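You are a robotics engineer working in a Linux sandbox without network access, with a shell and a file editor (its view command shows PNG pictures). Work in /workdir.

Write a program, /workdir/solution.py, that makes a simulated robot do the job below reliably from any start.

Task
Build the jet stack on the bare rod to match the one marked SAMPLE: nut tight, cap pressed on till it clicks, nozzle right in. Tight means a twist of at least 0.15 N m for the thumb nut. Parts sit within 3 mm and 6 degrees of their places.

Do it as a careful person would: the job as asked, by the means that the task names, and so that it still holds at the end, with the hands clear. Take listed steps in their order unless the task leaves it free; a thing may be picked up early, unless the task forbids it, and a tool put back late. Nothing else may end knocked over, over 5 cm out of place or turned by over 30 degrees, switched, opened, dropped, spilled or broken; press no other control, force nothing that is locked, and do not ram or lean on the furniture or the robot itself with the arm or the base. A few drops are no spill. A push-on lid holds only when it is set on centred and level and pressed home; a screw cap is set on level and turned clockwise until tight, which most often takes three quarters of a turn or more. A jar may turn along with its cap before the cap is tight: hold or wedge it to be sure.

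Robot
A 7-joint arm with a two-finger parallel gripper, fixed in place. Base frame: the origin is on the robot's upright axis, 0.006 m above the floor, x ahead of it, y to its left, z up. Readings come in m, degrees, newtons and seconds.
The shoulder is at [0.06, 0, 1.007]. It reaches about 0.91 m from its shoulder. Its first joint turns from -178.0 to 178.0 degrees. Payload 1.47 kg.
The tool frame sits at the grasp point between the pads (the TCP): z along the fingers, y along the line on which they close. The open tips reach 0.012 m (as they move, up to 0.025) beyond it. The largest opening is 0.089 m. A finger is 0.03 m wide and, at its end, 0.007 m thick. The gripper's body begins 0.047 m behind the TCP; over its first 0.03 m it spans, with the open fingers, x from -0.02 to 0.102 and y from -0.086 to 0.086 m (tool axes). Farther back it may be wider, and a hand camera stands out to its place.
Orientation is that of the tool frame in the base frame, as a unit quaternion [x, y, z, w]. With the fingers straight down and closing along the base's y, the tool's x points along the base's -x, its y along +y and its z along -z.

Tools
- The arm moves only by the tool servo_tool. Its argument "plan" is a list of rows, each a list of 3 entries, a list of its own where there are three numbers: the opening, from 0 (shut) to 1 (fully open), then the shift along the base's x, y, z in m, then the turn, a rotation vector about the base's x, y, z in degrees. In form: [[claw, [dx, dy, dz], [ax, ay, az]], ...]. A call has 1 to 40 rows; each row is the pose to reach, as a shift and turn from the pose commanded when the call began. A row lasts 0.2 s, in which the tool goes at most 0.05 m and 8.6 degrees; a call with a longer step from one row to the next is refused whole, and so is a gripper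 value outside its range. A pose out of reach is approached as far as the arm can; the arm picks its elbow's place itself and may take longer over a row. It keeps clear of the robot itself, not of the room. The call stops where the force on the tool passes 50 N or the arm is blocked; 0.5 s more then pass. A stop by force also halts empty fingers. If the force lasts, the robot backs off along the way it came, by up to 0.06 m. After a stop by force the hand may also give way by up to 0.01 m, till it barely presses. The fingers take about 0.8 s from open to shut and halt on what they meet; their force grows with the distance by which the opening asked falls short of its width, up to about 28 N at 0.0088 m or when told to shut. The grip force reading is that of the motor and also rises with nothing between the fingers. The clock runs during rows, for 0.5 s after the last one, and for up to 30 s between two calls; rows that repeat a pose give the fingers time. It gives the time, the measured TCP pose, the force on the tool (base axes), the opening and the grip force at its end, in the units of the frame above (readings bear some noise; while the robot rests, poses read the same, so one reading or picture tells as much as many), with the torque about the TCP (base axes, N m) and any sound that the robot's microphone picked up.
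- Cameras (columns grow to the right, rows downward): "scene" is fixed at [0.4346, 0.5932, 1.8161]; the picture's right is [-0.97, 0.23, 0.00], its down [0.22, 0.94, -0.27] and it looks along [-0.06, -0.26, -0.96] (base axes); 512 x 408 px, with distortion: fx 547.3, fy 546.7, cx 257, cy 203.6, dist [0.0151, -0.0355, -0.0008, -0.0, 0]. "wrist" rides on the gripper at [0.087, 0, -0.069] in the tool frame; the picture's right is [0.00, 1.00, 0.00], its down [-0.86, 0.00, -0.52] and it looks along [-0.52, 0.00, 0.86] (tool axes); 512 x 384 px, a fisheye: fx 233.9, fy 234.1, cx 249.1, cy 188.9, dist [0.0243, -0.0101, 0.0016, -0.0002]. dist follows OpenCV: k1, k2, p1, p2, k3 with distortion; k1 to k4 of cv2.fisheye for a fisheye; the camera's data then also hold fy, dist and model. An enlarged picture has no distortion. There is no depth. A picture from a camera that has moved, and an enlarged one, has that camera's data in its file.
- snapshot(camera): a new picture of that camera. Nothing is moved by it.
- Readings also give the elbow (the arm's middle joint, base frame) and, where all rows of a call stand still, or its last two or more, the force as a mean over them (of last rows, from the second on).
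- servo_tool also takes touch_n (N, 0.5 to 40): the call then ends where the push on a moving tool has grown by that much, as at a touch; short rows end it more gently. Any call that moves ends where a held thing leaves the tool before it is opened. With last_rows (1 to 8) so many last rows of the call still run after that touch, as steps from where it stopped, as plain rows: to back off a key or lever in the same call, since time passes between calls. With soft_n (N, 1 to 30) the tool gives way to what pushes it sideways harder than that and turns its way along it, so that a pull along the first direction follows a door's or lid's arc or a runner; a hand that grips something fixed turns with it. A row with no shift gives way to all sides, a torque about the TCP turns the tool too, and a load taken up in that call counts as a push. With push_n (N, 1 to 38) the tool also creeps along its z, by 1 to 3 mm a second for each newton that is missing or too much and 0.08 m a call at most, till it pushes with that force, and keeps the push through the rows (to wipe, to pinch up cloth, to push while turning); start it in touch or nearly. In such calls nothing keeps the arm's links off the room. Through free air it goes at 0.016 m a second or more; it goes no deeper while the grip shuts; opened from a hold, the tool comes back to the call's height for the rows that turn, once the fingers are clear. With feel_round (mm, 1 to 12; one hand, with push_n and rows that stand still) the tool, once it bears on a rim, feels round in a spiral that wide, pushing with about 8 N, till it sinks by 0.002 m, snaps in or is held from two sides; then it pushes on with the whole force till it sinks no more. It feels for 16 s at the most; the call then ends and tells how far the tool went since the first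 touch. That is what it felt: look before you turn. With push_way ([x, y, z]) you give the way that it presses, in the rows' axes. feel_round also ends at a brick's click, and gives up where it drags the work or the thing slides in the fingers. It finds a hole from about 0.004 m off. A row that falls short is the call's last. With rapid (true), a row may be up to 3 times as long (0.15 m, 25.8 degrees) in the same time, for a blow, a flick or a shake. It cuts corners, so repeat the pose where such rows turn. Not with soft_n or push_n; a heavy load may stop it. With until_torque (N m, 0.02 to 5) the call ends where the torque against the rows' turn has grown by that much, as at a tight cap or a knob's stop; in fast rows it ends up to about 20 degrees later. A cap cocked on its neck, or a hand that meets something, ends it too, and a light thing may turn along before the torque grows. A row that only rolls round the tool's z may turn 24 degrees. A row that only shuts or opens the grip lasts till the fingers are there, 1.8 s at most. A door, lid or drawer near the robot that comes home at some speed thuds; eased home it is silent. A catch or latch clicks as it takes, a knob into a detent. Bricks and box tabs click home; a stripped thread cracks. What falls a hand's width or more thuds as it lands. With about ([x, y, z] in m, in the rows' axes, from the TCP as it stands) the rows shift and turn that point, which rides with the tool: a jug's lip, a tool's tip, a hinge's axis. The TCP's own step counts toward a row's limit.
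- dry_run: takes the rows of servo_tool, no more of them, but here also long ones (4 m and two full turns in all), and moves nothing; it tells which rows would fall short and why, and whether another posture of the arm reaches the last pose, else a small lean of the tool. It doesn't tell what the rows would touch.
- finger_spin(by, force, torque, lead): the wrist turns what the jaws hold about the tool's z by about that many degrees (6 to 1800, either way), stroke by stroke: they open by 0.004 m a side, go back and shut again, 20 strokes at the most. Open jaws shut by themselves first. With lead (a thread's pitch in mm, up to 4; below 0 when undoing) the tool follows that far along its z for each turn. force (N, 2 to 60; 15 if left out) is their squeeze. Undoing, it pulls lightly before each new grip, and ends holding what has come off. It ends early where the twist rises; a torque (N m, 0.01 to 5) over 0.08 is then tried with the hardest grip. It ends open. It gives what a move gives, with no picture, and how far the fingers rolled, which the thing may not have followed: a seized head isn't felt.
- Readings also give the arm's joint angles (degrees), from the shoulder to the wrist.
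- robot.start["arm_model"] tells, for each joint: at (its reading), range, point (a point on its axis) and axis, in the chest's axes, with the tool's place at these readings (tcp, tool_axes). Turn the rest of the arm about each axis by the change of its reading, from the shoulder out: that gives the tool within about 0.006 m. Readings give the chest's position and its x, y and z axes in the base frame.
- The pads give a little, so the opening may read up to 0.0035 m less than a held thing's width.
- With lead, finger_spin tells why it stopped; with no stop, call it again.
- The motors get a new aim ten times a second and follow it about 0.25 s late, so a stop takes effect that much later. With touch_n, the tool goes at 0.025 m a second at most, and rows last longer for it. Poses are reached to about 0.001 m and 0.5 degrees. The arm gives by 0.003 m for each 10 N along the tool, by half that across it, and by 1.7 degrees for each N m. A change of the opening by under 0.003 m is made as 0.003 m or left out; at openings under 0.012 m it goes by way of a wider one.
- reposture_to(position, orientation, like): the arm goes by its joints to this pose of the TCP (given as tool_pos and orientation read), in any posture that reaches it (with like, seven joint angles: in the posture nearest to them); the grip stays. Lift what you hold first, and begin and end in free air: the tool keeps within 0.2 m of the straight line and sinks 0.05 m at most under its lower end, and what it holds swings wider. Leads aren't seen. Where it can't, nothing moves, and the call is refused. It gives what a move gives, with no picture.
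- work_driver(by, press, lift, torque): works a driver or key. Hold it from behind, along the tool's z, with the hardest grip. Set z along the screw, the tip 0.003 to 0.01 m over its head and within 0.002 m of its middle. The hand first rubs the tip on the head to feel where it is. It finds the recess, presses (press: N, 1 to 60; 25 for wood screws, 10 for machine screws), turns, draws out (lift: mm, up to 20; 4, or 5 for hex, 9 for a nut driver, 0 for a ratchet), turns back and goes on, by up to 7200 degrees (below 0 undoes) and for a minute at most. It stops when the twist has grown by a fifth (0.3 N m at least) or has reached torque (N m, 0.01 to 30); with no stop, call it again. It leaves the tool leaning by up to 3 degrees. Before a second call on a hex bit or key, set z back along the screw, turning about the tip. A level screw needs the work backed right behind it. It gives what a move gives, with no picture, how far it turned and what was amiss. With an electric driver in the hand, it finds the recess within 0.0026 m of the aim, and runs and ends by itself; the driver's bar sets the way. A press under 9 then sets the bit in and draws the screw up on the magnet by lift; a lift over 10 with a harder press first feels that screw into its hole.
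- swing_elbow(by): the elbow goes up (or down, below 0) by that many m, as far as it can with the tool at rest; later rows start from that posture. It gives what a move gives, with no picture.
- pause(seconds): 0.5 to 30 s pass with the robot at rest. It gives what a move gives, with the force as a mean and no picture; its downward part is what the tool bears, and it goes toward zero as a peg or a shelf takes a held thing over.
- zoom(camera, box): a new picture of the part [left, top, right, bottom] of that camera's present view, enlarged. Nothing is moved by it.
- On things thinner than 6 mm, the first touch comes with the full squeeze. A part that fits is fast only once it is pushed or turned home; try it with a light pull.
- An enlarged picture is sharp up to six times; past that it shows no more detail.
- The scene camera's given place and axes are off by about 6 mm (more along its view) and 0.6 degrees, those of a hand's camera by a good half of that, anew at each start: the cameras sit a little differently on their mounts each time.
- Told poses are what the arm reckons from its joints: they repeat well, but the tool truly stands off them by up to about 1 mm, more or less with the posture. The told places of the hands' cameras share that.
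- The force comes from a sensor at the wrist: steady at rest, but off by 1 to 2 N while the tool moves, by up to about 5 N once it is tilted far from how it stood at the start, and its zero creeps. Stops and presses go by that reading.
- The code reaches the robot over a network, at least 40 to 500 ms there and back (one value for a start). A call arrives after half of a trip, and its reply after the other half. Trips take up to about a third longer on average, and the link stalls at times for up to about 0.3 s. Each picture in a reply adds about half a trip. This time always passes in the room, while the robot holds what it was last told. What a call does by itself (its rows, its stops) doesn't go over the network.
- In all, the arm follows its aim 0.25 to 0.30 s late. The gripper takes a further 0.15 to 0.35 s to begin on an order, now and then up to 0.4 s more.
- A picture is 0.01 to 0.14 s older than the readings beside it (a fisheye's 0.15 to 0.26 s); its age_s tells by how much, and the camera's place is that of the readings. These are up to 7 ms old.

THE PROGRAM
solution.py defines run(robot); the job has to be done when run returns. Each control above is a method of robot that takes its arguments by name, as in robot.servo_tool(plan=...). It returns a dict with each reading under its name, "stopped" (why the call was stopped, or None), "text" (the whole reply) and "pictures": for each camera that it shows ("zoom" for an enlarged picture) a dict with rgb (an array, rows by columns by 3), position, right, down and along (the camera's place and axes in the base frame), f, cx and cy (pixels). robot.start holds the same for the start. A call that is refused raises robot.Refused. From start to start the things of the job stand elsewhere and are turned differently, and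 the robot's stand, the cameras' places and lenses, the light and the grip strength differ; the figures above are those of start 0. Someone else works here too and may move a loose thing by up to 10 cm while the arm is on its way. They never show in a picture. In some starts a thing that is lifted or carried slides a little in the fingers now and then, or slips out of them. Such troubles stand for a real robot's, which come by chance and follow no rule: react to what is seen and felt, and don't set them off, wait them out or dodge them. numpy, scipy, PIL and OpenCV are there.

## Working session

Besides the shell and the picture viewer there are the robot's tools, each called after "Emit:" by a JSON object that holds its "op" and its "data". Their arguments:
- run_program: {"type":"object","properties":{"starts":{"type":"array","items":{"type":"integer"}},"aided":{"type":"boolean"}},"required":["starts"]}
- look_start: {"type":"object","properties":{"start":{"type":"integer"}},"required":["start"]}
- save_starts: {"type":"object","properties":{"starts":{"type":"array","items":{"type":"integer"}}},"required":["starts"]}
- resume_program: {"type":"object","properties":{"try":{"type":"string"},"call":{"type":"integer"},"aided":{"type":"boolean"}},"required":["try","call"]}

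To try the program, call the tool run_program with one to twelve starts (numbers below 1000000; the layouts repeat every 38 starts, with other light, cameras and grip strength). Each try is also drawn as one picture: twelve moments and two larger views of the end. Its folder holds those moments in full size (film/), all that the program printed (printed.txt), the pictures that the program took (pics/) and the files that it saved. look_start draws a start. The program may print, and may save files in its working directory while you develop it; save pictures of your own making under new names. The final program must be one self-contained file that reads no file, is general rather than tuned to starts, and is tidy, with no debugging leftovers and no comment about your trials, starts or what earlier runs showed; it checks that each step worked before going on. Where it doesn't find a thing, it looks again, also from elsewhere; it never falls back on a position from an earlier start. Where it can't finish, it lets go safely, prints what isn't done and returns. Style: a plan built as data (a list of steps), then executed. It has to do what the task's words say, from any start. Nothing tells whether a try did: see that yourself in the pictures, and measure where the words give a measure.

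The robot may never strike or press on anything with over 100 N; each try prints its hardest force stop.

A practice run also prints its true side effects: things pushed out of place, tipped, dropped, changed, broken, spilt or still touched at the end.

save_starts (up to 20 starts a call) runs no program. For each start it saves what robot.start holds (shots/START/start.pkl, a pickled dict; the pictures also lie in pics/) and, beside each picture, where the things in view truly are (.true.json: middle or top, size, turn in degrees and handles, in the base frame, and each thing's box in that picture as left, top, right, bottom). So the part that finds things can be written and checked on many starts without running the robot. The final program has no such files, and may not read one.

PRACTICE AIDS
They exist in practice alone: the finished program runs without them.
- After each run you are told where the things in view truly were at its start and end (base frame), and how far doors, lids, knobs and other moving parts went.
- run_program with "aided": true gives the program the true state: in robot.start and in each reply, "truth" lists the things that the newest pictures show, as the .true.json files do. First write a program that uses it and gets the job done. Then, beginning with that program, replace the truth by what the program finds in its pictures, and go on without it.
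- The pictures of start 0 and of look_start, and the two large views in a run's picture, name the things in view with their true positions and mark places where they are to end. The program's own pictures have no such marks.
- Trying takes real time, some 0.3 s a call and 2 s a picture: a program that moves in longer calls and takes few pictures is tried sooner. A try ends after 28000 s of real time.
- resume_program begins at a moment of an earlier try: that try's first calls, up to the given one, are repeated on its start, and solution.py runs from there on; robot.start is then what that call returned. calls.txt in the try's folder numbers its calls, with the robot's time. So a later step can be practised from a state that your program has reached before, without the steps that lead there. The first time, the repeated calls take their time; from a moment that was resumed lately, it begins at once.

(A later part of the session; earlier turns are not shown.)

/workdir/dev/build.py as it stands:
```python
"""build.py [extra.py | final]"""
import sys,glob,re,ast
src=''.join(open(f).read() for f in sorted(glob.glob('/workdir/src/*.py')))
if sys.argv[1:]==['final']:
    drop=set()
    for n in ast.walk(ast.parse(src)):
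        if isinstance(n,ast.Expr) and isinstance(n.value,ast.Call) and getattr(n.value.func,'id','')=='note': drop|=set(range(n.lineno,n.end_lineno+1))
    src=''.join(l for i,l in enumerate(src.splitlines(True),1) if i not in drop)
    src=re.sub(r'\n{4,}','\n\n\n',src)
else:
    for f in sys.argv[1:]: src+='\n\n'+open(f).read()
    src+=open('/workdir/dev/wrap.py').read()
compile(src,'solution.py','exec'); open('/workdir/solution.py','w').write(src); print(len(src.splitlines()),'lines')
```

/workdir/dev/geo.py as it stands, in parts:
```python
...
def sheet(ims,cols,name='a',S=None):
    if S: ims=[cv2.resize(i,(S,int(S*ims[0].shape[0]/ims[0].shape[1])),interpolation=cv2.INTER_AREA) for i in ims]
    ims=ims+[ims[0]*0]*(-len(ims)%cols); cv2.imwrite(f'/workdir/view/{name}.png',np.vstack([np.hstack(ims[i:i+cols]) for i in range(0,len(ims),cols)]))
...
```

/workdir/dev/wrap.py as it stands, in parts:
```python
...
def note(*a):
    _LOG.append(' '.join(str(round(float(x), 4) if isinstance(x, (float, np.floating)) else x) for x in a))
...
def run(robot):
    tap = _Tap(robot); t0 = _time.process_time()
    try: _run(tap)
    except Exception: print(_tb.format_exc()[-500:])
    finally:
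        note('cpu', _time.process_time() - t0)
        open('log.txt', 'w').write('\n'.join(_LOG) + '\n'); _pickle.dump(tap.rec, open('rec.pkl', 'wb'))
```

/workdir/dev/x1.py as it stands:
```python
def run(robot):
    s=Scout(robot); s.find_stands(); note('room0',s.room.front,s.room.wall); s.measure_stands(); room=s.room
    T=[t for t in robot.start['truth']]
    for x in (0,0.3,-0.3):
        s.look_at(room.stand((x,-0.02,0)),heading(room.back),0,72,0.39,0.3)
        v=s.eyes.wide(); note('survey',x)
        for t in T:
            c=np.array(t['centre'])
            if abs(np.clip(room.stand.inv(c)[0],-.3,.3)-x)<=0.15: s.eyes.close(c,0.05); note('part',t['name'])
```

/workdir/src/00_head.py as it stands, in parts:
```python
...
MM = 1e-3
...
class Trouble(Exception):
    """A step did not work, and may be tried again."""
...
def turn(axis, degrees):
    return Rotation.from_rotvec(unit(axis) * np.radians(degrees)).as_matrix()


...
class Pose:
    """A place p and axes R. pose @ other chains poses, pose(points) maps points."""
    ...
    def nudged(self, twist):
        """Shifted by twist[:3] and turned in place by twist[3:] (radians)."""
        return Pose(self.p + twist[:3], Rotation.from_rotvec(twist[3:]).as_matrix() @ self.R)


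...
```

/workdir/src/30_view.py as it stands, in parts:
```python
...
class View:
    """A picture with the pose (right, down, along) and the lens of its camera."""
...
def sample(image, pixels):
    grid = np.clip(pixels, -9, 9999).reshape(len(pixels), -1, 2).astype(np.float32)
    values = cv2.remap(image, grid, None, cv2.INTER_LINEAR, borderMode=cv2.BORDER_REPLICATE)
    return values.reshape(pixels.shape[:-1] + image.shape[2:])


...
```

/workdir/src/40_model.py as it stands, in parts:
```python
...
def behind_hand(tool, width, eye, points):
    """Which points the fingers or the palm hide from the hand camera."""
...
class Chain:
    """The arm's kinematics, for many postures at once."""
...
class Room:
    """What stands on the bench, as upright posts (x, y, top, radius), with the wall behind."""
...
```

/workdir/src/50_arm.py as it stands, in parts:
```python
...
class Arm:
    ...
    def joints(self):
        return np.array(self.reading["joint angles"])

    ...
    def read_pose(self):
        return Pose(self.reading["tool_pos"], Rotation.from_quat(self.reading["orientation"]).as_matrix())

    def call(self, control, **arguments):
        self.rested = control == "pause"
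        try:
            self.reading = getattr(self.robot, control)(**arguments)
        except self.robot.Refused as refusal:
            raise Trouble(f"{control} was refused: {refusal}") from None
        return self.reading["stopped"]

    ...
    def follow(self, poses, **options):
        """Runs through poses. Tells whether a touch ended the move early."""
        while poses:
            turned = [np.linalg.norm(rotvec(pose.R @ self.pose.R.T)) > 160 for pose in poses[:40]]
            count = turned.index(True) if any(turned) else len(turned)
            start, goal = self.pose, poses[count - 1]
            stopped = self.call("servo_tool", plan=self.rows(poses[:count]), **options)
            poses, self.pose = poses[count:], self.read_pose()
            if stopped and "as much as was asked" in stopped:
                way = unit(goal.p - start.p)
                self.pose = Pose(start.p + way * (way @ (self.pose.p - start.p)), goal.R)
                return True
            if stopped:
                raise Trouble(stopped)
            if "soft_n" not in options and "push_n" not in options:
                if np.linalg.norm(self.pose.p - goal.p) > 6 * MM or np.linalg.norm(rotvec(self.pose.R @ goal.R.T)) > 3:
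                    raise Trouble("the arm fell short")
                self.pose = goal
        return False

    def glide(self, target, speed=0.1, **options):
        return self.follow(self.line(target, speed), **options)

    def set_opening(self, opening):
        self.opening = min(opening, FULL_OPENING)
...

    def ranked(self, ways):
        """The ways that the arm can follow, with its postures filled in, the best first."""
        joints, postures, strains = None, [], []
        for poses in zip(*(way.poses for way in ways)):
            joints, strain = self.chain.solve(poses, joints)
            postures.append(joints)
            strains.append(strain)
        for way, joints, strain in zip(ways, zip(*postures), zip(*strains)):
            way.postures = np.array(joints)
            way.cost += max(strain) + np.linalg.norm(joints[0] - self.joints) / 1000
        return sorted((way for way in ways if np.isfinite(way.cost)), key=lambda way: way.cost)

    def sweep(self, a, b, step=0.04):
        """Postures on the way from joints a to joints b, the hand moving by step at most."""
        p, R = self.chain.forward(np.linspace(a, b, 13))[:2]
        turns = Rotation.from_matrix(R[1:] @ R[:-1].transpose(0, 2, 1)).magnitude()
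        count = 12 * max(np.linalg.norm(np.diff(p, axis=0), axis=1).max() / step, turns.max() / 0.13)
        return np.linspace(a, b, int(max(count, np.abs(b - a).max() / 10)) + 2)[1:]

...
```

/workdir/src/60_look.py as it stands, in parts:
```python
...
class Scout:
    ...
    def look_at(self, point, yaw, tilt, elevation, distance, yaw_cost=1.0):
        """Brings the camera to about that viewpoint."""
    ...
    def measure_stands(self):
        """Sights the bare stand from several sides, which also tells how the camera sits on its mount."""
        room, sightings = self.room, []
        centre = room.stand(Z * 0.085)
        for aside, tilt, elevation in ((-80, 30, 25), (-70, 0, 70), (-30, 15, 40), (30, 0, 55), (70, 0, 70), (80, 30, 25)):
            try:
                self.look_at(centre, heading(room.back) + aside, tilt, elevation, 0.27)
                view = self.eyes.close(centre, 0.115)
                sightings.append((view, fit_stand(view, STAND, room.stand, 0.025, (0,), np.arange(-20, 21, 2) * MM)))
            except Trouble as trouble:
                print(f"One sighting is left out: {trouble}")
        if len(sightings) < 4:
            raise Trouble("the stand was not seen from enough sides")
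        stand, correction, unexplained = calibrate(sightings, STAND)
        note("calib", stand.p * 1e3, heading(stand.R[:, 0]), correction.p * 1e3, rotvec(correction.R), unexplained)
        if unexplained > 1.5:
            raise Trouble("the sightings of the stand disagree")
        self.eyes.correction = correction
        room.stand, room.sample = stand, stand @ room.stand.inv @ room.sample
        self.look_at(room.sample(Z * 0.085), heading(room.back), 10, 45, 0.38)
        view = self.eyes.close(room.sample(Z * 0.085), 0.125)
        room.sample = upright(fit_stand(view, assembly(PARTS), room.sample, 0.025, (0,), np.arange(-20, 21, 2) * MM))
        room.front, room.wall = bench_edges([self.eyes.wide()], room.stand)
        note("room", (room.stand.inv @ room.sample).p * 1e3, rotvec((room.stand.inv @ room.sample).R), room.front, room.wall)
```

```bash
cd /workdir && grep -v '^  #' runs/012*/log.txt | cut -c1-600
```

```text
start [ 207.1 -102.  1245.1] [-49.5  41.2 120.  135.4 -52.1  76.  -73.3] plan [  58.  -18.    0.  139.  -18.   54. -100.]
swing [  53.   -42.2 1301.8] [-111.4   18.1  170.3  139.1  -21.1   55.5  -97.6] plan [  58.  -18.    0.  139.  -18.   54. -100.]
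t: 28.9
tool_pos: [0.3054, 0.3063, 0.9549]
orientation: [0.1, 0.986, -0.013, 0.132]
wrist_force: [0.1, 0.0, 0.0]
moment: [-0.01, 0.02, 0.01]
width: 0.0887
finger_force: 0.0
joint angles: [-111.4, 18.1, 170.3, 139.1, -21.1, 55.5, -97.6]
elbow: [0.053, -0.0422, 1.3018]
out of reach, approached as far 
swing [  53.   -43.  1301.9] [-111.3   18.2  170.2  139.1  -21.2   55.6  -97.6] plan [  58.  -18.    0.  139.  -18.   54. -100.]
t: 30.1
tool_pos: [0.3056, 0.3062, 0.9553]
orientation: [0.1, 0.986, -0.013, 0.132]
wrist_force: [0.1, -0.1, 0.1]
moment: [0.01, 0.03, 0.02]
width: 0.0887
finger_force: 0.0
joint angles: [-111.3, 18.2, 170.2, 139.1, -21.2, 55.6, -97.6]
elbow: [0.053, -0.043, 1.3019]
out of reach, approached as far a
pause [  53.   -43.  1301.9] [-111.3   18.2  170.2  139.1  -21.2   55.6  -97.6] plan [  58.  -18.    0.  139.  -18.   54. -100.]
pause [  53.   -43.  1301.9] [-111.3   18.2  170.2  139.1  -21.2   55.6  -97.6] plan [  58.  -18.    0.  139.  -18.   54. -100.]
still [  53.   -43.  1301.9] [-111.3   18.2  170.2  139.1  -21.2   55.6  -97.6] plan [  58.  -18.    0.  139.  -18.   54. -100.]
still [  53.   -43.  1301.9] [-111.3   18.2  170.2  139.1  -21.2   55.6  -97.6] plan [  58.  -18.    0.  139.  -18.   54. -100.]
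still [  53.   -43.  1301.9] [-111.3   18.2  170.2  139.1  -21.2   55.6  -97.6] plan [  58.  -18.    0.  139.  -18.   54. -100.]
up [  88.  -75. 1294.] [-88.1  23.7 151.3 132.4 -28.2  67.5 -92.8] plan [  59.  -21.    0.  133.  -16.   63. -103.]
down [  91.   -61.9 1296. ] [-86.8  21.  147.9 138.2 -30.2  59.1 -90.4] plan [  58.  -18.    0.  139.  -18.   54. -100.]
up [  90.   -76.  1293.1] [-86.8  23.9 150.2 132.4 -28.7  67.7 -92.4] plan [  59.  -21.    0.  133.  -16.   63. -103.]
down [  91.  -62. 1297.] [-87.2  20.9 148.2 138.3 -30.1  58.9 -90.5] plan [  58.  -18.    0.  139.  -18.   54. -100.]
up [  90.1  -76.  1293.1] [-87.1  23.9 150.5 132.4 -28.6  67.6 -92.4] plan [  59.  -21.    0.  133.  -16.   63. -103.]
down [  89.9  -62.  1296.8] [-87.6  20.9 148.5 138.3 -29.9  58.9 -90.6] plan [  58.  -18.    0.  139.  -18.   54. -100.]
there [  97.9   -3.  1302. ] [-91.9   7.5 134.  115.4  -5.4  70.2 -84.1] plan [ 40.  -5.   0. 116.   0.  70. -88.]
back [  87.9  -61.  1297. ] [-88.6  20.8 149.3 138.3 -29.4  58.8 -91. ] plan [  58.  -18.    0.  139.  -18.   54. -100.]
there [  99.    -5.8 1302.1] [-89.8   8.1 132.2 115.8  -6.1  69.8 -83.5] plan [ 40.  -5.   0. 116.   0.  70. -88.]
back [  89.2  -61.9 1297. ] [-88.1  20.9 148.9 138.4 -29.7  58.8 -90.7] plan [  58.  -18.    0.  139.  -18.   54. -100.]
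there [  96.9   -3.9 1302. ] [-92.3   7.7 134.5 115.7  -5.7  70.  -84. ] plan [ 40.  -5.   0. 116.   0.  70. -88.]
back [  92.1  -62.  1295.9] [-86.8  21.1 147.8 138.4 -30.1  59.  -90.6] plan [  58.  -18.    0.  139.  -18.   54. -100.]
repost [  30.   -45.9 1300.2] [  57.7  -20.7    0.8  133.3  -15.5   62.8 -103.3] plan [  59.  -21.    0.  133.  -16.   63. -103.]
there [  82.    13.1 1304. ] [ 48.2  -5.4  -7.9 115.7  -1.   69.8 -87.6] plan [ 40.  -5.   0. 116.   0.  70. -88.]
back [  36.1  -32.1 1302. ] [  55.9  -17.9    2.4  139.5  -17.1   54.2 -100.5] plan [  58.  -18.    0.  139.  -18.   54. -100.]
there [  81.1   14.1 1303.9] [ 47.   -5.3  -6.7 115.8  -0.7  69.7 -88.1] plan [ 40.  -5.   0. 116.   0.  70. -88.]
back [  36.8  -33.8 1302.1] [  57.4  -18.     0.9  139.7  -17.5   54.1 -100.3] plan [  58.  -18.    0.  139.  -18.   54. -100.]
{'stopped': None, 'text': 'would fall short: row 2 (row 2: the arm is stretched; short by 0.058 m and 0.0 degrees; no clear posture reaches the last pose from here; it does with the tool turned by [16.0, -25.0, 6.0] degrees about the base axes)', 'would fall short': 'row 2 (row 2: the arm is stretched; short by 0.058 m and 0.0 degrees; no clear posture reaches the last pose from here; it does with the tool turned by [16.0, -25.0, 6.0] degrees about the base axes)', 'pictures': {}}
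cpu 0.099
```

```bash
cd /workdir && python - <<'E'
s=open('src/50_arm.py').read()
s=s.replace('''            return False
        poses = [self.pose]
        for pose in self.chain.poses(np.vstack([self.sweep(a, b) for a, b in zip(path, path[1:])]))[:-1] + [target]:
''','''            return False
        if abs(self.joints[2]) > 30 and self.reposture(path[1]):
            path[0] = path[1]
        poses = [self.pose]
        for pose in self.chain.poses(np.vstack([self.sweep(a, b) for a, b in zip(path, path[1:])]))[:-1] + [target]:
''')
s=s.replace('''    def ranked(self''','''    def reposture(self, joints):
        """Goes by the joints, which brings back an elbow that has wandered off. Tells whether it could."""
        pose = self.chain.poses(joints)[0]
        try:
            stopped = self.call("reposture_to", position=pose.p.tolist(), like=joints.tolist(),
                                orientation=Rotation.from_matrix(pose.R).as_quat().tolist())
        except Trouble:
            return False
        self.pose = self.read_pose()
        if stopped:
            raise Trouble(stopped)
        return True

    def ranked(self''',1)
open('src/50_arm.py','w').write(s)
s=open('src/60_look.py').read()
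a=s.index("        self.look_at(room.sample(Z * 0.085)"); b=s.index('        note("room"')
s=s[:a]+s[b:]
open('src/60_look.py','w').write(s)
E
python dev/build.py dev/x1.py
```

```text
1057 lines
```

Emit:
{"op": "run_program", "data": {"starts": [1,3,6,9,10,14,21,26,28,36], "aided": true}}

```text
start 1: the program ran to its end; ended at 72 s after 51 calls; force stops 0; side effects: none; picture: runs/013_start1/film.png
truly, at the start (base frame, m): splash ring middle [0.301, 0.04, 0.738], turned 103.0 degrees; widest chimney middle [0.31, -0.344, 0.749], turned 77.0 degrees; widest skirt middle [0.359, -0.463, 0.743], turned 71.0 degrees; wide chimney middle [0.328, -0.1, 0.747], turned -6.0 degrees; wide skirt middle [0.433, 0.104, 0.743], turned 59.0 degrees; narrow chimney middle [0.469, -0.026, 0.746], turned -144.0 degrees; narrow skirt middle [0.556, -0.372, 0.743], turned -111.0 degrees; narrowest chimney middle [0.497, -0.094, 0.745], turned -138.0 degrees; narrowest skirt middle [0.589, -0.243, 0.74], turned 129.0 degrees; ejector nozzle middle [0.482, -0.35, 0.741], turned -120.0 degrees; thumb nut middle [0.281, -0.605, 0.74], turned 93.0 degrees; cold cap middle [0.503, -0.502, 0.74], turned 12.0 degrees
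truly, at the end (base frame, m): splash ring middle [0.301, 0.04, 0.738], turned 103.0 degrees; widest chimney middle [0.31, -0.344, 0.749], turned 77.0 degrees; widest skirt middle [0.359, -0.463, 0.743], turned 71.0 degrees; wide chimney middle [0.328, -0.1, 0.747], turned -6.0 degrees; wide skirt middle [0.433, 0.104, 0.743], turned 59.0 degrees; narrow chimney middle [0.469, -0.026, 0.746], turned -144.0 degrees; narrow skirt middle [0.556, -0.372, 0.743], turned -111.0 degrees; narrowest chimney middle [0.497, -0.094, 0.745], turned -138.0 degrees; narrowest skirt middle [0.589, -0.243, 0.74], turned 129.0 degrees; ejector nozzle middle [0.482, -0.35, 0.741], turned -120.0 degrees; thumb nut middle [0.281, -0.605, 0.74], turned 93.0 degrees; cold cap middle [0.503, -0.502, 0.74], turned 12.0 degrees; leaflet middle [0.808, 0.004, 0.866], turned 77.0 degrees
Looking again: the camera does not see enough

start 3: the program ran to its end; ended at 69 s after 45 calls; force stops 0; side effects: none; picture: runs/013_start3/film.png
truly, at the start (base frame, m): splash ring middle [0.185, 0.349, 0.743], turned 115.0 degrees; widest chimney middle [0.198, 0.524, 0.754], turned -3.0 degrees; widest skirt middle [0.523, 0.077, 0.748], turned 53.0 degrees; wide chimney middle [0.414, 0.082, 0.752], turned -43.0 degrees; wide skirt middle [0.517, 0.343, 0.748], turned -52.0 degrees; narrow chimney middle [0.29, 0.389, 0.751], turned -45.0 degrees; narrow skirt middle [0.261, 0.304, 0.748], turned 15.0 degrees; narrowest chimney middle [0.353, 0.23, 0.75], turned -166.0 degrees; narrowest skirt middle [0.266, 0.17, 0.745], turned 67.0 degrees; ejector nozzle middle [0.5, 0.254, 0.746], turned -6.0 degrees; thumb nut middle [0.559, 0.151, 0.745], turned 161.0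 degrees; cold cap middle [0.623, 0.232, 0.745], turned 131.0 degrees
truly, at the end (base frame, m): splash ring middle [0.185, 0.349, 0.743], turned 115.0 degrees; widest chimney middle [0.198, 0.524, 0.754], turned -3.0 degrees; widest skirt middle [0.523, 0.077, 0.748], turned 53.0 degrees; wide chimney middle [0.414, 0.082, 0.752], turned -43.0 degrees; wide skirt middle [0.517, 0.343, 0.748], turned -52.0 degrees; narrow chimney middle [0.29, 0.389, 0.751], turned -45.0 degrees; narrow skirt middle [0.261, 0.304, 0.748], turned 15.0 degrees; narrowest chimney middle [0.353, 0.23, 0.75], turned -166.0 degrees; narrowest skirt middle [0.266, 0.17, 0.745], turned 67.0 degrees; ejector nozzle middle [0.5, 0.254, 0.746], turned -6.0 degrees; thumb nut middle [0.559, 0.151, 0.745], turned 161.0 degrees; cold cap middle [0.623, 0.232, 0.745], turned 131.0 degrees

start 6: the program ran to its end; ended at 57 s after 44 calls; force stops 0; side effects: none; picture: runs/013_start6/film.png
truly, at the start (base frame, m): splash ring middle [0.418, 0.459, 0.752], turned 27.0 degrees; widest chimney middle [0.241, 0.606, 0.763], turned -32.0 degrees; widest skirt middle [0.61, 0.246, 0.757], turned 179.0 degrees; wide chimney middle [0.508, 0.288, 0.761], turned -17.0 degrees; wide skirt middle [0.289, 0.512, 0.757], turned -178.0 degrees; narrow chimney middle [0.46, 0.373, 0.76], turned -125.0 degrees; narrow skirt middle [0.517, 0.42, 0.757], turned 175.0 degrees; narrowest chimney middle [0.679, 0.494, 0.759], turned 138.0 degrees; narrowest skirt middle [0.382, 0.373, 0.754], turned -159.0 degrees; ejector nozzle middle [0.715, 0.306, 0.755], turned -77.0 degrees; thumb nut middle [0.724, 0.184, 0.753], turned -152.0 degrees; cold cap middle [0.799, 0.017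, 0.754], turned -118.0 degrees
truly, at the end (base frame, m): splash ring middle [0.418, 0.459, 0.752], turned 27.0 degrees; widest chimney middle [0.241, 0.606, 0.763], turned -32.0 degrees; widest skirt middle [0.61, 0.246, 0.757], turned 179.0 degrees; wide chimney middle [0.508, 0.288, 0.761], turned -17.0 degrees; wide skirt middle [0.289, 0.512, 0.757], turned -178.0 degrees; narrow chimney middle [0.46, 0.373, 0.76], turned -125.0 degrees; narrow skirt middle [0.517, 0.42, 0.757], turned 175.0 degrees; narrowest chimney middle [0.679, 0.494, 0.759], turned 138.0 degrees; narrowest skirt middle [0.382, 0.373, 0.754], turned -159.0 degrees; ejector nozzle middle [0.715, 0.306, 0.755], turned -77.0 degrees; thumb nut middle [0.724, 0.184, 0.753], turned -152.0 degrees; cold cap middle [0.799, 0.017, 0.754], turned -118.0 degrees; leaflet middle [0.593, 0.791, 0.879], turned 134.0 degrees

start 9: the program ran to its end; ended at 74 s after 46 calls; force stops 0; side effects: none; picture: runs/013_start9/film.png
truly, at the start (base frame, m): splash ring middle [0.262, 0.326, 0.742], turned 114.0 degrees; widest chimney middle [0.282, 0.234, 0.753], turned -72.0 degrees; widest skirt middle [0.51, -0.131, 0.747], turned 56.0 degrees; wide chimney middle [0.518, -0.022, 0.751], turned -135.0 degrees; wide skirt middle [0.511, 0.213, 0.747], turned 95.0 degrees; narrow chimney middle [0.209, 0.541, 0.75], turned 116.0 degrees; narrow skirt middle [0.561, 0.317, 0.747], turned 50.0 degrees; narrowest chimney middle [0.621, 0.068, 0.749], turned -86.0 degrees; narrowest skirt middle [0.348, 0.526, 0.744], turned -37.0 degrees; ejector nozzle middle [0.631, 0.207, 0.745], turned -81.0 degrees; thumb nut middle [0.434, 0.103, 0.744], turned -82.0 degrees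; cold cap middle [0.56, 0.087, 0.744], turned 9.0 degrees
truly, at the end (base frame, m): splash ring middle [0.262, 0.326, 0.742], turned 114.0 degrees; widest chimney middle [0.282, 0.234, 0.753], turned -72.0 degrees; widest skirt middle [0.51, -0.131, 0.747], turned 56.0 degrees; wide chimney middle [0.518, -0.022, 0.751], turned -135.0 degrees; wide skirt middle [0.511, 0.213, 0.747], turned 95.0 degrees; narrow chimney middle [0.209, 0.541, 0.75], turned 116.0 degrees; narrow skirt middle [0.561, 0.317, 0.747], turned 50.0 degrees; narrowest chimney middle [0.621, 0.068, 0.749], turned -86.0 degrees; narrowest skirt middle [0.348, 0.526, 0.744], turned -37.0 degrees; ejector nozzle middle [0.631, 0.207, 0.745], turned -81.0 degrees; thumb nut middle [0.434, 0.103, 0.744], turned -82.0 degrees; cold cap middle [0.56, 0.087, 0.744], turned 9.0 degrees; leaflet middle [0.494, 0.717, 0.87], turned 123.0 degrees

start 10: the program ran to its end; ended at 69 s after 46 calls; force stops 0; side effects: none; picture: runs/013_start10/film.png
truly, at the start (base frame, m): splash ring middle [0.647, 0.14, 0.737], turned 30.0 degrees; widest chimney middle [0.485, -0.024, 0.748], turned 52.0 degrees; widest skirt middle [0.422, -0.306, 0.742], turned 119.0 degrees; wide chimney middle [0.565, -0.344, 0.746], turned 36.0 degrees; wide skirt middle [0.603, 0.035, 0.742], turned -54.0 degrees; narrow chimney middle [0.627, -0.077, 0.745], turned -22.0 degrees; narrow skirt middle [0.411, -0.177, 0.742], turned -77.0 degrees; narrowest chimney middle [0.37, -0.417, 0.744], turned 61.0 degrees; narrowest skirt middle [0.477, 0.134, 0.739], turned 168.0 degrees; ejector nozzle middle [0.693, -0.26, 0.74], turned -95.0 degrees; thumb nut middle [0.545, -0.445, 0.739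], turned -150.0 degrees; cold cap middle [0.606, -0.546, 0.739], turned -97.0 degrees
truly, at the end (base frame, m): splash ring middle [0.647, 0.14, 0.737], turned 30.0 degrees; widest chimney middle [0.485, -0.024, 0.748], turned 52.0 degrees; widest skirt middle [0.422, -0.306, 0.742], turned 119.0 degrees; wide chimney middle [0.565, -0.344, 0.746], turned 36.0 degrees; wide skirt middle [0.603, 0.035, 0.742], turned -54.0 degrees; narrow chimney middle [0.627, -0.077, 0.745], turned -22.0 degrees; narrow skirt middle [0.411, -0.177, 0.742], turned -77.0 degrees; narrowest chimney middle [0.37, -0.417, 0.744], turned 61.0 degrees; narrowest skirt middle [0.477, 0.134, 0.739], turned 168.0 degrees; ejector nozzle middle [0.693, -0.26, 0.74], turned -95.0 degrees; thumb nut middle [0.545, -0.445, 0.739], turned -150.0 degrees; cold cap middle [0.606, -0.546, 0.739], turned -97.0 degrees; leaflet middle [0.903, 0.127, 0.865], turned 83.0 degrees

start 14: the program ran to its end; ended at 67 s after 45 calls; force stops 0; side effects: none; picture: runs/013_start14/film.png
truly, at the start (base frame, m): splash ring middle [0.445, 0.404, 0.739], turned 167.0 degrees; widest chimney middle [0.697, 0.395, 0.75], turned -82.0 degrees; widest skirt middle [0.588, 0.106, 0.744], turned 146.0 degrees; wide chimney middle [0.715, 0.302, 0.748], turned 95.0 degrees; wide skirt middle [0.461, 0.221, 0.744], turned -58.0 degrees; narrow chimney middle [0.616, 0.218, 0.747], turned 162.0 degrees; narrow skirt middle [0.771, 0.068, 0.744], turned -132.0 degrees; narrowest chimney middle [0.527, 0.196, 0.746], turned -37.0 degrees; narrowest skirt middle [0.318, 0.424, 0.741], turned 141.0 degrees; ejector nozzle middle [0.663, 0.176, 0.742], turned -35.0 degrees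; thumb nut middle [0.69, 0.108, 0.741], turned 126.0 degrees; cold cap middle [0.751, 0.154, 0.741], turned -53.0 degrees
truly, at the end (base frame, m): splash ring middle [0.445, 0.404, 0.739], turned 167.0 degrees; widest chimney middle [0.697, 0.395, 0.75], turned -82.0 degrees; widest skirt middle [0.588, 0.106, 0.744], turned 146.0 degrees; wide chimney middle [0.715, 0.302, 0.748], turned 95.0 degrees; wide skirt middle [0.461, 0.221, 0.744], turned -58.0 degrees; narrow chimney middle [0.616, 0.218, 0.747], turned 162.0 degrees; narrow skirt middle [0.771, 0.068, 0.744], turned -132.0 degrees; narrowest chimney middle [0.527, 0.196, 0.746], turned -37.0 degrees; narrowest skirt middle [0.318, 0.424, 0.741], turned 141.0 degrees; ejector nozzle middle [0.663, 0.176, 0.742], turned -35.0 degrees; thumb nut middle [0.69, 0.108, 0.741], turned 126.0 degrees; cold cap middle [0.751, 0.154, 0.741], turned -53.0 degrees

start 21: the program ran to its end; ended at 55 s after 45 calls; force stops 0; side effects: none; picture: runs/013_start21/film.png
truly, at the start (base frame, m): splash ring middle [0.583, 0.43, 0.741], turned 112.0 degrees; widest chimney middle [0.515, 0.323, 0.752], turned 153.0 degrees; widest skirt middle [0.623, -0.305, 0.746], turned 4.0 degrees; wide chimney middle [0.499, 0.189, 0.75], turned -72.0 degrees; wide skirt middle [0.721, 0.051, 0.746], turned 2.0 degrees; narrow chimney middle [0.495, -0.014, 0.749], turned -179.0 degrees; narrow skirt middle [0.651, -0.207, 0.746], turned 6.0 degrees; narrowest chimney middle [0.565, 0.197, 0.748], turned 39.0 degrees; narrowest skirt middle [0.574, 0.281, 0.743], turned 136.0 degrees; ejector nozzle middle [0.656, -0.038, 0.744], turned -90.0 degrees; thumb nut middle [0.328, -0.236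, 0.742], turned -17.0 degrees; cold cap middle [0.521, -0.161, 0.743], turned -66.0 degrees
truly, at the end (base frame, m): splash ring middle [0.583, 0.43, 0.741], turned 112.0 degrees; widest chimney middle [0.515, 0.323, 0.752], turned 153.0 degrees; widest skirt middle [0.623, -0.305, 0.746], turned 4.0 degrees; wide chimney middle [0.499, 0.189, 0.75], turned -72.0 degrees; wide skirt middle [0.721, 0.051, 0.746], turned 2.0 degrees; narrow chimney middle [0.495, -0.014, 0.749], turned -179.0 degrees; narrow skirt middle [0.651, -0.207, 0.746], turned 6.0 degrees; narrowest chimney middle [0.565, 0.197, 0.748], turned 39.0 degrees; narrowest skirt middle [0.574, 0.281, 0.743], turned 136.0 degrees; ejector nozzle middle [0.656, -0.038, 0.744], turned -90.0 degrees; thumb nut middle [0.328, -0.236, 0.742], turned -17.0 degrees; cold cap middle [0.521, -0.161, 0.743], turned -66.0 degrees

start 26: the program ran to its end; ended at 64 s after 45 calls; force stops 0; side effects: none; picture: runs/013_start26/film.png
truly, at the start (base frame, m): splash ring middle [0.155, 0.699, 0.736], turned -26.0 degrees; widest chimney middle [0.142, 0.505, 0.747], turned 103.0 degrees; widest skirt middle [0.659, 0.364, 0.741], turned -126.0 degrees; wide chimney middle [0.494, 0.25, 0.745], turned -166.0 degrees; wide skirt middle [0.253, 0.549, 0.741], turned 77.0 degrees; narrow chimney middle [0.218, 0.383, 0.744], turned 80.0 degrees; narrow skirt middle [0.381, 0.371, 0.741], turned 148.0 degrees; narrowest chimney middle [0.636, 0.248, 0.743], turned -157.0 degrees; narrowest skirt middle [0.338, 0.416, 0.738], turned 9.0 degrees; ejector nozzle middle [0.576, 0.525, 0.739], turned -61.0 degrees; thumb nut middle [0.433, 0.288, 0.738], turned 142.0 degrees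; cold cap middle [0.753, 0.346, 0.738], turned 172.0 degrees
truly, at the end (base frame, m): splash ring middle [0.155, 0.699, 0.736], turned -26.0 degrees; widest chimney middle [0.142, 0.505, 0.747], turned 103.0 degrees; widest skirt middle [0.659, 0.364, 0.741], turned -126.0 degrees; wide chimney middle [0.494, 0.25, 0.745], turned -166.0 degrees; wide skirt middle [0.253, 0.549, 0.741], turned 77.0 degrees; narrow chimney middle [0.218, 0.383, 0.744], turned 80.0 degrees; narrow skirt middle [0.381, 0.371, 0.741], turned 148.0 degrees; narrowest chimney middle [0.636, 0.248, 0.743], turned -157.0 degrees; narrowest skirt middle [0.338, 0.416, 0.738], turned 9.0 degrees; ejector nozzle middle [0.576, 0.525, 0.739], turned -61.0 degrees; thumb nut middle [0.433, 0.288, 0.738], turned 142.0 degrees; cold cap middle [0.753, 0.346, 0.738], turned 172.0 degrees

start 28: the program ran to its end; ended at 72 s after 45 calls; force stops 0; side effects: none; picture: runs/013_start28/film.png
truly, at the start (base frame, m): splash ring middle [0.275, 0.588, 0.738], turned 146.0 degrees; widest chimney middle [0.222, 0.476, 0.749], turned 29.0 degrees; widest skirt middle [0.759, 0.258, 0.743], turned -29.0 degrees; wide chimney middle [0.615, 0.241, 0.747], turned 158.0 degrees; wide skirt middle [0.38, 0.685, 0.743], turned -174.0 degrees; narrow chimney middle [0.339, 0.364, 0.746], turned 156.0 degrees; narrow skirt middle [0.435, 0.305, 0.743], turned -122.0 degrees; narrowest chimney middle [0.393, 0.243, 0.745], turned 11.0 degrees; narrowest skirt middle [0.583, 0.486, 0.74], turned -121.0 degrees; ejector nozzle middle [0.704, 0.362, 0.741], turned -42.0 degrees; thumb nut middle [0.656, 0.106, 0.74], turned 24.0 degrees; cold cap middle [0.743, 0.158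, 0.74], turned 94.0 degrees
truly, at the end (base frame, m): splash ring middle [0.275, 0.588, 0.738], turned 146.0 degrees; widest chimney middle [0.222, 0.476, 0.749], turned 29.0 degrees; widest skirt middle [0.759, 0.258, 0.743], turned -29.0 degrees; wide chimney middle [0.615, 0.241, 0.747], turned 158.0 degrees; wide skirt middle [0.38, 0.685, 0.743], turned -174.0 degrees; narrow chimney middle [0.339, 0.364, 0.746], turned 156.0 degrees; narrow skirt middle [0.435, 0.305, 0.743], turned -122.0 degrees; narrowest chimney middle [0.393, 0.243, 0.745], turned 11.0 degrees; narrowest skirt middle [0.583, 0.486, 0.74], turned -121.0 degrees; ejector nozzle middle [0.704, 0.362, 0.741], turned -42.0 degrees; thumb nut middle [0.656, 0.106, 0.74], turned 24.0 degrees; cold cap middle [0.743, 0.158, 0.74], turned 94.0 degrees; leaflet middle [0.454, 0.849, 0.866], turned 136.0 degrees

start 36: the program ran to its end; ended at 52 s after 44 calls; force stops 0; side effects: none; picture: runs/013_start36/film.png
truly, at the start (base frame, m): splash ring middle [0.433, 0.434, 0.749], turned 170.0 degrees; widest chimney middle [0.43, 0.263, 0.76], turned -156.0 degrees; widest skirt middle [0.666, -0.125, 0.754], turned 18.0 degrees; wide chimney middle [0.69, -0.001, 0.758], turned 30.0 degrees; wide skirt middle [0.364, 0.366, 0.754], turned 131.0 degrees; narrow chimney middle [0.334, 0.484, 0.757], turned -5.0 degrees; narrow skirt middle [0.511, 0.093, 0.754], turned -170.0 degrees; narrowest chimney middle [0.646, -0.041, 0.756], turned 151.0 degrees; narrowest skirt middle [0.565, 0.19, 0.751], turned -55.0 degrees; ejector nozzle middle [0.613, 0.126, 0.752], turned -18.0 degrees; thumb nut middle [0.64, 0.029, 0.75], turned -74.0 degrees; cold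 cap middle [0.89, -0.014, 0.751], turned -28.0 degrees
truly, at the end (base frame, m): splash ring middle [0.433, 0.434, 0.749], turned 170.0 degrees; widest chimney middle [0.43, 0.263, 0.76], turned -156.0 degrees; widest skirt middle [0.666, -0.125, 0.754], turned 18.0 degrees; wide chimney middle [0.69, -0.001, 0.758], turned 30.0 degrees; wide skirt middle [0.364, 0.366, 0.754], turned 131.0 degrees; narrow chimney middle [0.334, 0.484, 0.757], turned -5.0 degrees; narrow skirt middle [0.511, 0.093, 0.754], turned -170.0 degrees; narrowest chimney middle [0.646, -0.041, 0.756], turned 151.0 degrees; narrowest skirt middle [0.565, 0.19, 0.751], turned -55.0 degrees; ejector nozzle middle [0.613, 0.126, 0.752], turned -18.0 degrees; thumb nut middle [0.64, 0.029, 0.75], turned -74.0 degrees; cold cap middle [0.89, -0.014, 0.751], turned -28.0 degrees
```

```bash
cd /workdir && for d in runs/013*; do echo $d $(grep -h '^fit_stand' $d/log.txt | awk '{printf "%.2f ",$2}'); grep -h '^calib\|^room \|repost\|STOP\|PRINT' $d/log.txt | cut -c1-170; done
```

```text
runs/013_start1 0.64 0.66 0.69 0.65 0.67 0.67 0.69 0.68 0.68
PRINT Looking again: the camera does not see enough
calib [ 441.56 -245.74  733.22] -102.7693 [ 3.01  1.04 -1.14] [ 0.16 -0.12 -0.07] 0.3396
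room [-149.22  124.25    1.29] [-0.    0.   -0.02] -0.216 0.178
runs/013_start10 0.81 0.80 0.77 0.77 0.80 0.77 0.76 0.82
  #4 reposture_to {} t 8.3 p [561.6 -22.  907. ] F [ 0.  -0.1  0. ] M [0.02 0.   0.  ] w 88.8 0.2 J [  5  12   4 115 -36  61 -64]  
calib [ 566.76 -161.82  732.13] -96.6948 [-2.12  0.83 -9.02] [-0.13 -0.08  0.15] 0.314
room [-149.6   123.56    1.41] [-0.   -0.   -0.04] -0.218 0.178
runs/013_start14 0.75 0.73 0.73 0.68 0.75 0.71 0.71 0.77
calib [572.04 313.1  734.4 ] -52.2762 [-2.36 -0.47 -1.67] [-0.02  0.03  0.17] 0.4065
room [-149.58  124.13    0.38] [-0.    0.    0.07] -0.218 0.176
runs/013_start21 0.77 0.80 0.78 0.77 0.81 0.79 0.77 0.82
  #4 reposture_to {} t 5.4 p [563.4 235.8 922.3] F [-0.7 -0.2 -0.3] M [ 0.01 -0.14  0.08] w 88.8 0.0 J [ 36  29   1  88 -28  80 -55]  
calib [589.13  99.57 735.5 ] -104.9204 [-2.42 -0.42  5.24] [ 0.03 -0.02 -0.14] 0.3182
room [-149.05  123.63    2.36] [-0.    0.    0.02] -0.216 0.178
runs/013_start26 0.70 0.67 0.63 0.67 0.69 0.68 0.65 0.69
calib [382.95 515.18 731.23] -33.9483 [ 3.27  2.85 -1.87] [-0.12  0.02  0.03] 0.3699
room [-149.5   124.21    0.63] [-0.    0.   -0.05] -0.216 0.174
runs/013_start28 0.83 0.82 0.78 0.76 0.78 0.80 0.75 0.83
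calib [476.45 406.96 732.81] -44.1036 [ 0.96 -0.62  1.86] [-0.    0.1   0.09] 0.5204
room [-149.59  123.56    1.14] [-0.   -0.   -0.07] -0.216 0.178
runs/013_start3 0.72 0.76 0.73 0.70 0.73 0.70 0.71 0.74
calib [390.87 324.59 738.04] -44.7823 [ 0.1  -2.67 -0.8 ] [-0.14 -0.01  0.02] 0.4097
room [-149.65  124.49    0.6 ] [-0.    0.    0.03] -0.216 0.176
runs/013_start36 0.81 0.79 0.79 0.77 0.81 0.78 0.77 0.81
  #4 reposture_to {} t 7.5 p [471.5 381.2 931.4] F [-0.7  0.3  0.6] M [ 0.   -0.06  0.01] w 88.8 0.0 J [ 52  22   2  97 -33  70 -67]  
calib [565.82 288.53 743.12] -55.2793 [ 3.54 -1.59  2.69] [ 0.28 -0.21  0.07] 0.3786
room [-148.76  123.2     2.23] [ 0.   -0.   -0.13] -0.22 0.18
runs/013_start6 0.76 0.74 0.75 0.73 0.78 0.74 0.72 0.80
  #17 reposture_to {} t 31.5 p [ 609.1  339.4 1018. ] F [-0.1 -0.1 -0.1] M [ 0.03 -0.01  0.  ] w 88.9 0.1 J [32 38 -1 54  1 87 97]  
calib [604.46 347.14 746.7 ] -45.8945 [ 3.11 -3.53  2.49] [-0.14 -0.02  0.12] 0.3435
room [-153.18  121.35    4.14] [ 0.   -0.    0.13] -0.22 0.176
runs/013_start9 0.81 0.79 0.79 0.78 0.80 0.76 0.76 0.83
  #4 reposture_to {} t 8.0 p [315.9 383.2 923.3] F [-0.2 -0.2  0.1] M [ 0.05 -0.02  0.03] w 88.7 0.1 J [ 68  10   0 113 -28  73 -52]  
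calib [417.55 280.56 737.6 ] -56.9626 [-1.65  3.9   5.87] [-0.08 -0.26  0.06] 0.3495
room [-149.55  124.48    2.02] [ 0.  -0.   0.4] -0.22 0.178
```

```bash
cd /workdir && cat >> dev/geo.py <<'E'
import re,os
from PIL import Image
class Rec:
    """A recorded run."""
    def __init__(s,d):
        s.d=glob.glob(f'/workdir/runs/{d}')[0]; s.rec=pickle.load(open(s.d+'/rec.pkl','rb')); s.log=open(s.d+'/log.txt').read().splitlines()
        nums=lambda l:np.array([float(x) for x in re.findall(r'-?\d+\.?\d*(?:e-?\d+)?',l)])
        c=[nums(l) for l in s.log if l.startswith('calib')]
        s.corr=Pose(); s.start=s.reply(0); s.chain=Chain(s.start)
        s.mount=Pose((.0866,.00014,-.0696),Rotation.from_rotvec([-24.39,-24.38,87.6],degrees=True).as_matrix())
        if c:
            c=c[-1]; s.stand=Pose(c[:3]*MM,turn(Z,c[3])); s.corr=Pose().nudged(np.r_[c[4:7]*MM,np.radians(c[7:10])])
            r=[nums(l) for l in s.log if l.startswith('room ')][-1]
            s.room=Room(s.chain,s.stand,s.stand@Pose((-.15,.125,0)),r[-2],r[-1])
        s.truth={t['name']:t for t in s.rec[0][2].get('truth',[])}
    def reply(s,i):
        r=dict(s.rec[i][2]); r['pictures']={k:dict(v,rgb=np.array(Image.open(f'{s.d}/pics/{i:03d}_{k}.png').convert('RGB'))) for k,v in r['pictures'].items()}; return r
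    def view(s,i):
        p=s.reply(i)['pictures']; v=View(p.get('zoom') or p.get('wrist'),s.corr); v.tool=v.told@s.mount.inv
        v.width=w=[r[2]['width'] for r in s.rec[:i+1] if isinstance(r[2],dict) and 'width' in r[2]][-1]
        v.screens.append(lambda P:behind_hand(v.tool,w,v.pose.p,P)); return v
    def tagged(s,tag):
        out=[];last=None
        for l in s.log:
            m=re.match(r'  #(\d+) (zoom|snapshot)',l)
            if m: last=int(m[1])
            elif l.startswith(tag): out.append((last,l[len(tag):].strip()))
        return out
def bgr(v): return v.rgb[::-1,::-1,::-1].astype(np.uint8).copy()
def label(im,t): cv2.putText(im,str(t),(4,22),0,0.7,(0,255,255),2); return im
E
cat > /tmp/t.py <<'E'
exec(open('/workdir/dev/geo.py').read())
ims=[];im2=[]
for d in sorted(glob.glob('/workdir/runs/013*')):
    r=Rec(os.path.basename(d))
    if len(ims)<12: ims+=[label(bgr(r.view(i)),d[-7:]) for i,_ in r.tagged('survey')]
    im2.append(label(bgr(r.view(r.tagged('room0')[0][0])),d[-7:]))
sheet(ims,3,'a',460); sheet(im2,5,'b',280)
E
python /tmp/t.py
```

```text
Traceback (most recent call last):
  File "/tmp/t.py", line 5, in <module>
    if len(ims)<12: ims+=[label(bgr(r.view(i)),d[-7:]) for i,_ in r.tagged('survey')]
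                                    ~~~~~~^^^
  File "<string>", line 64, in view
  File "<string>", line 62, in reply
FileNotFoundError: [Errno 2] No such file or directory: '/workdir/runs/013_start1/pics/031_wrist.png'
```

View /workdir/view/a.png

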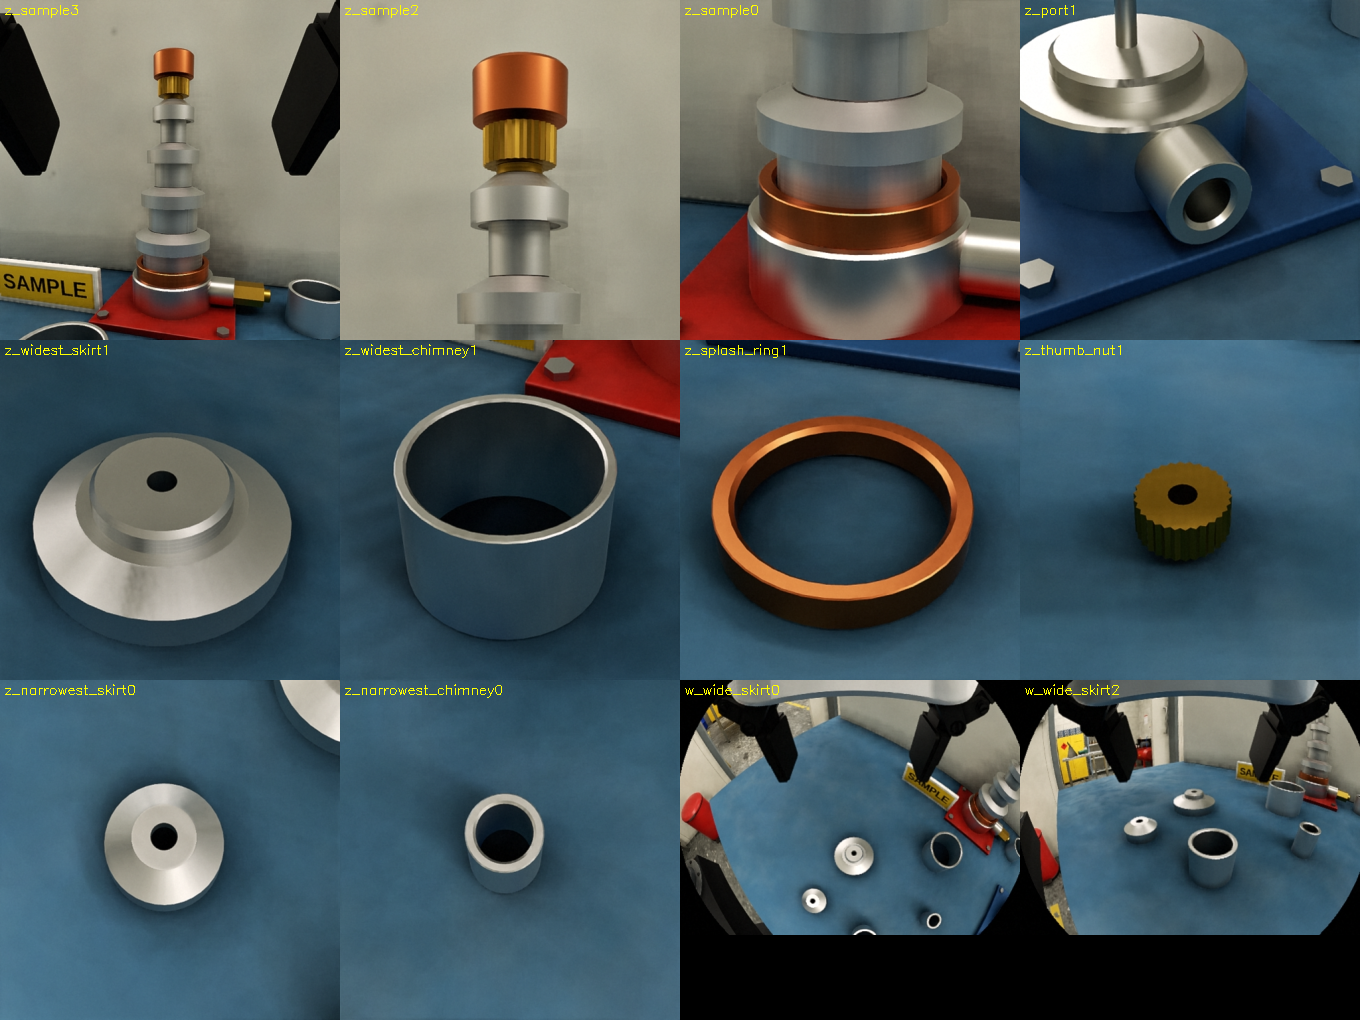

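View /workdir/view/b.png

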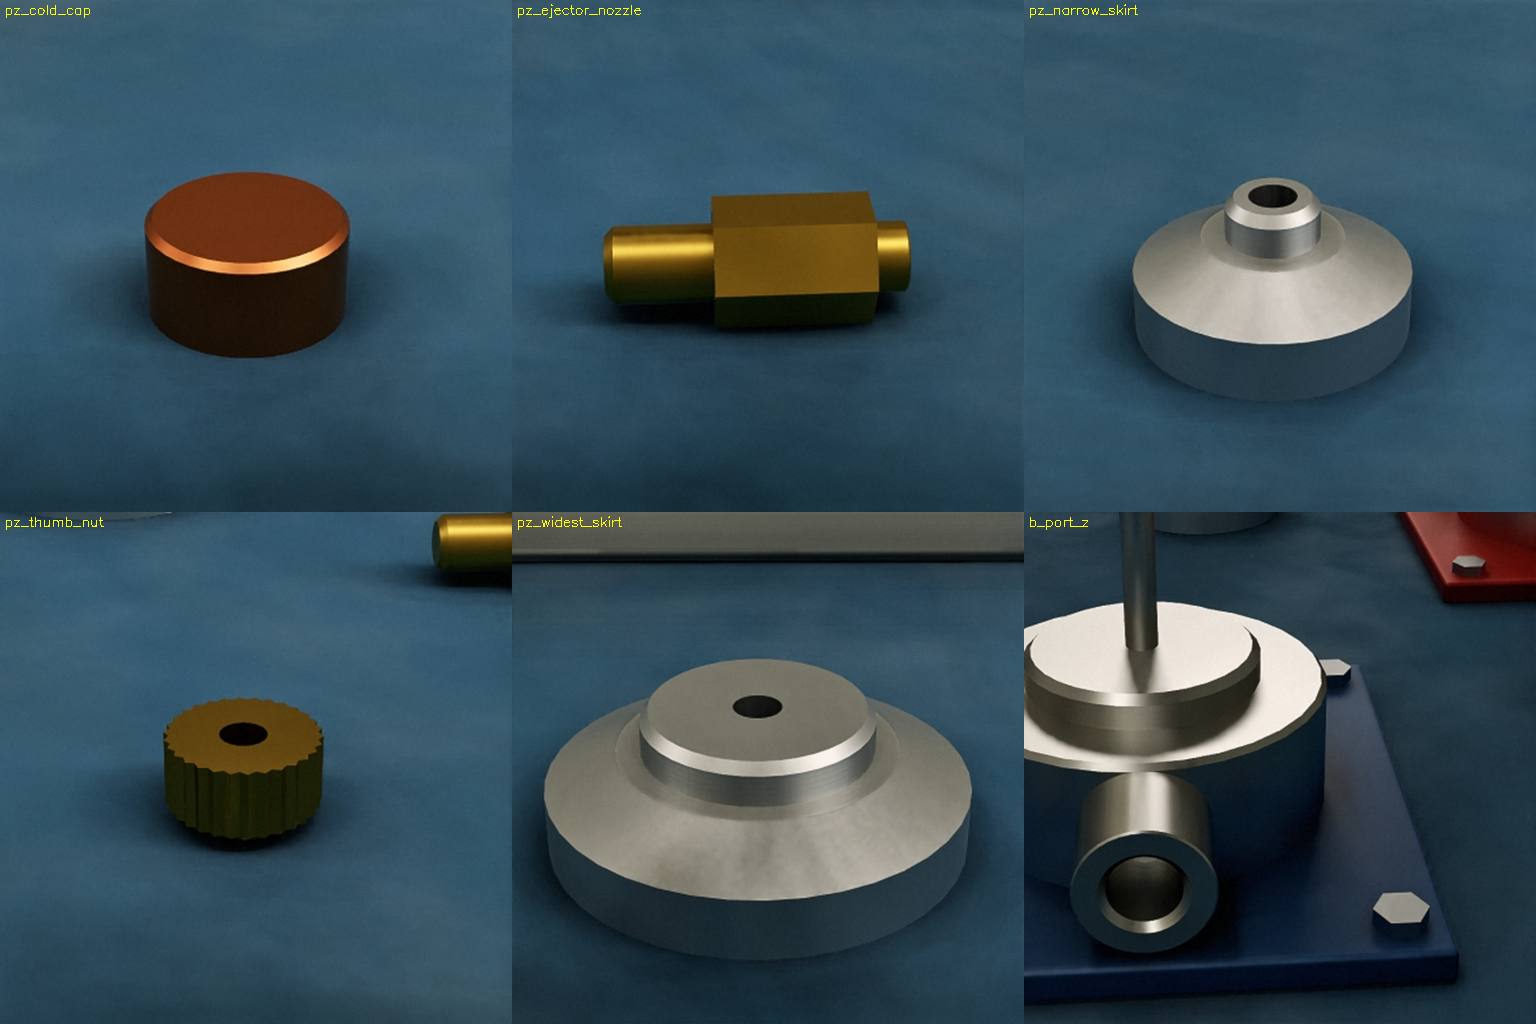

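```bash
cd /workdir && ls runs/013_start3/pics | grep png | tr '\n' ' '; grep 'zoom\|snap' runs/013_start3/log.txt | awk '{printf "%s ",$1}'; echo; ls runs/013_start1/pics | grep png | tr '\n' ' '; ls runs/013_start3
```

```text
000_scene.png 000_wrist.png 001_wrist.png 002_zoom.png 003_zoom.png 007_zoom.png 011_zoom.png 014_zoom.png 020_zoom.png 023_zoom.png 027_zoom.png 031_wrist.png 032_zoom.png 033_zoom.png 034_zoom.png 035_zoom.png 036_zoom.png 037_zoom.png 041_wrist.png 042_zoom.png 043_zoom.png 044_zoom.png 045_zoom.png 052_wrist.png 053_zoom.png 054_zoom.png #1 #2 #3 #6 #9 #12 #16 #19 #22 #25 #26 #27 #28 #29 #30 #31 #34 #35 #36 #37 #38 #43 #44 #45 
000_scene.png 000_wrist.png 001_wrist.png 002_zoom.png 003_zoom.png 006_wrist.png 008_zoom.png 009_zoom.png 014_zoom.png 018_zoom.png 021_zoom.png 027_zoom.png 031_zoom.png 035_zoom.png 039_wrist.png 040_zoom.png 041_zoom.png 042_zoom.png 043_zoom.png 044_zoom.png 048_wrist.png 049_zoom.png 050_zoom.png 051_zoom.png 058_wrist.png 059_zoom.png 060_zoom.png 061_zoom.png 062_zoom.png calls.txt
film
film.png
log.txt
pics
printed.txt
rec.pkl
solution.py
```

```bash
cd /workdir && python - <<'E'
s=open('dev/geo.py').read()
s=s.replace("        s.corr=Pose(); s.start","        s.num=dict(zip([i for i,r in enumerate(s.rec) if isinstance(r[2],dict) and r[2]['pictures']],sorted({int(f.split('_')[0]) for f in os.listdir(s.d+'/pics')})))\n        s.corr=Pose(); s.start")
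s=s.replace("{i:03d}_{k}.png","{s.num[i]:03d}_{k}.png")
open('dev/geo.py','w').write(s)
E
python /tmp/t.py
```

```text
(no output)
```

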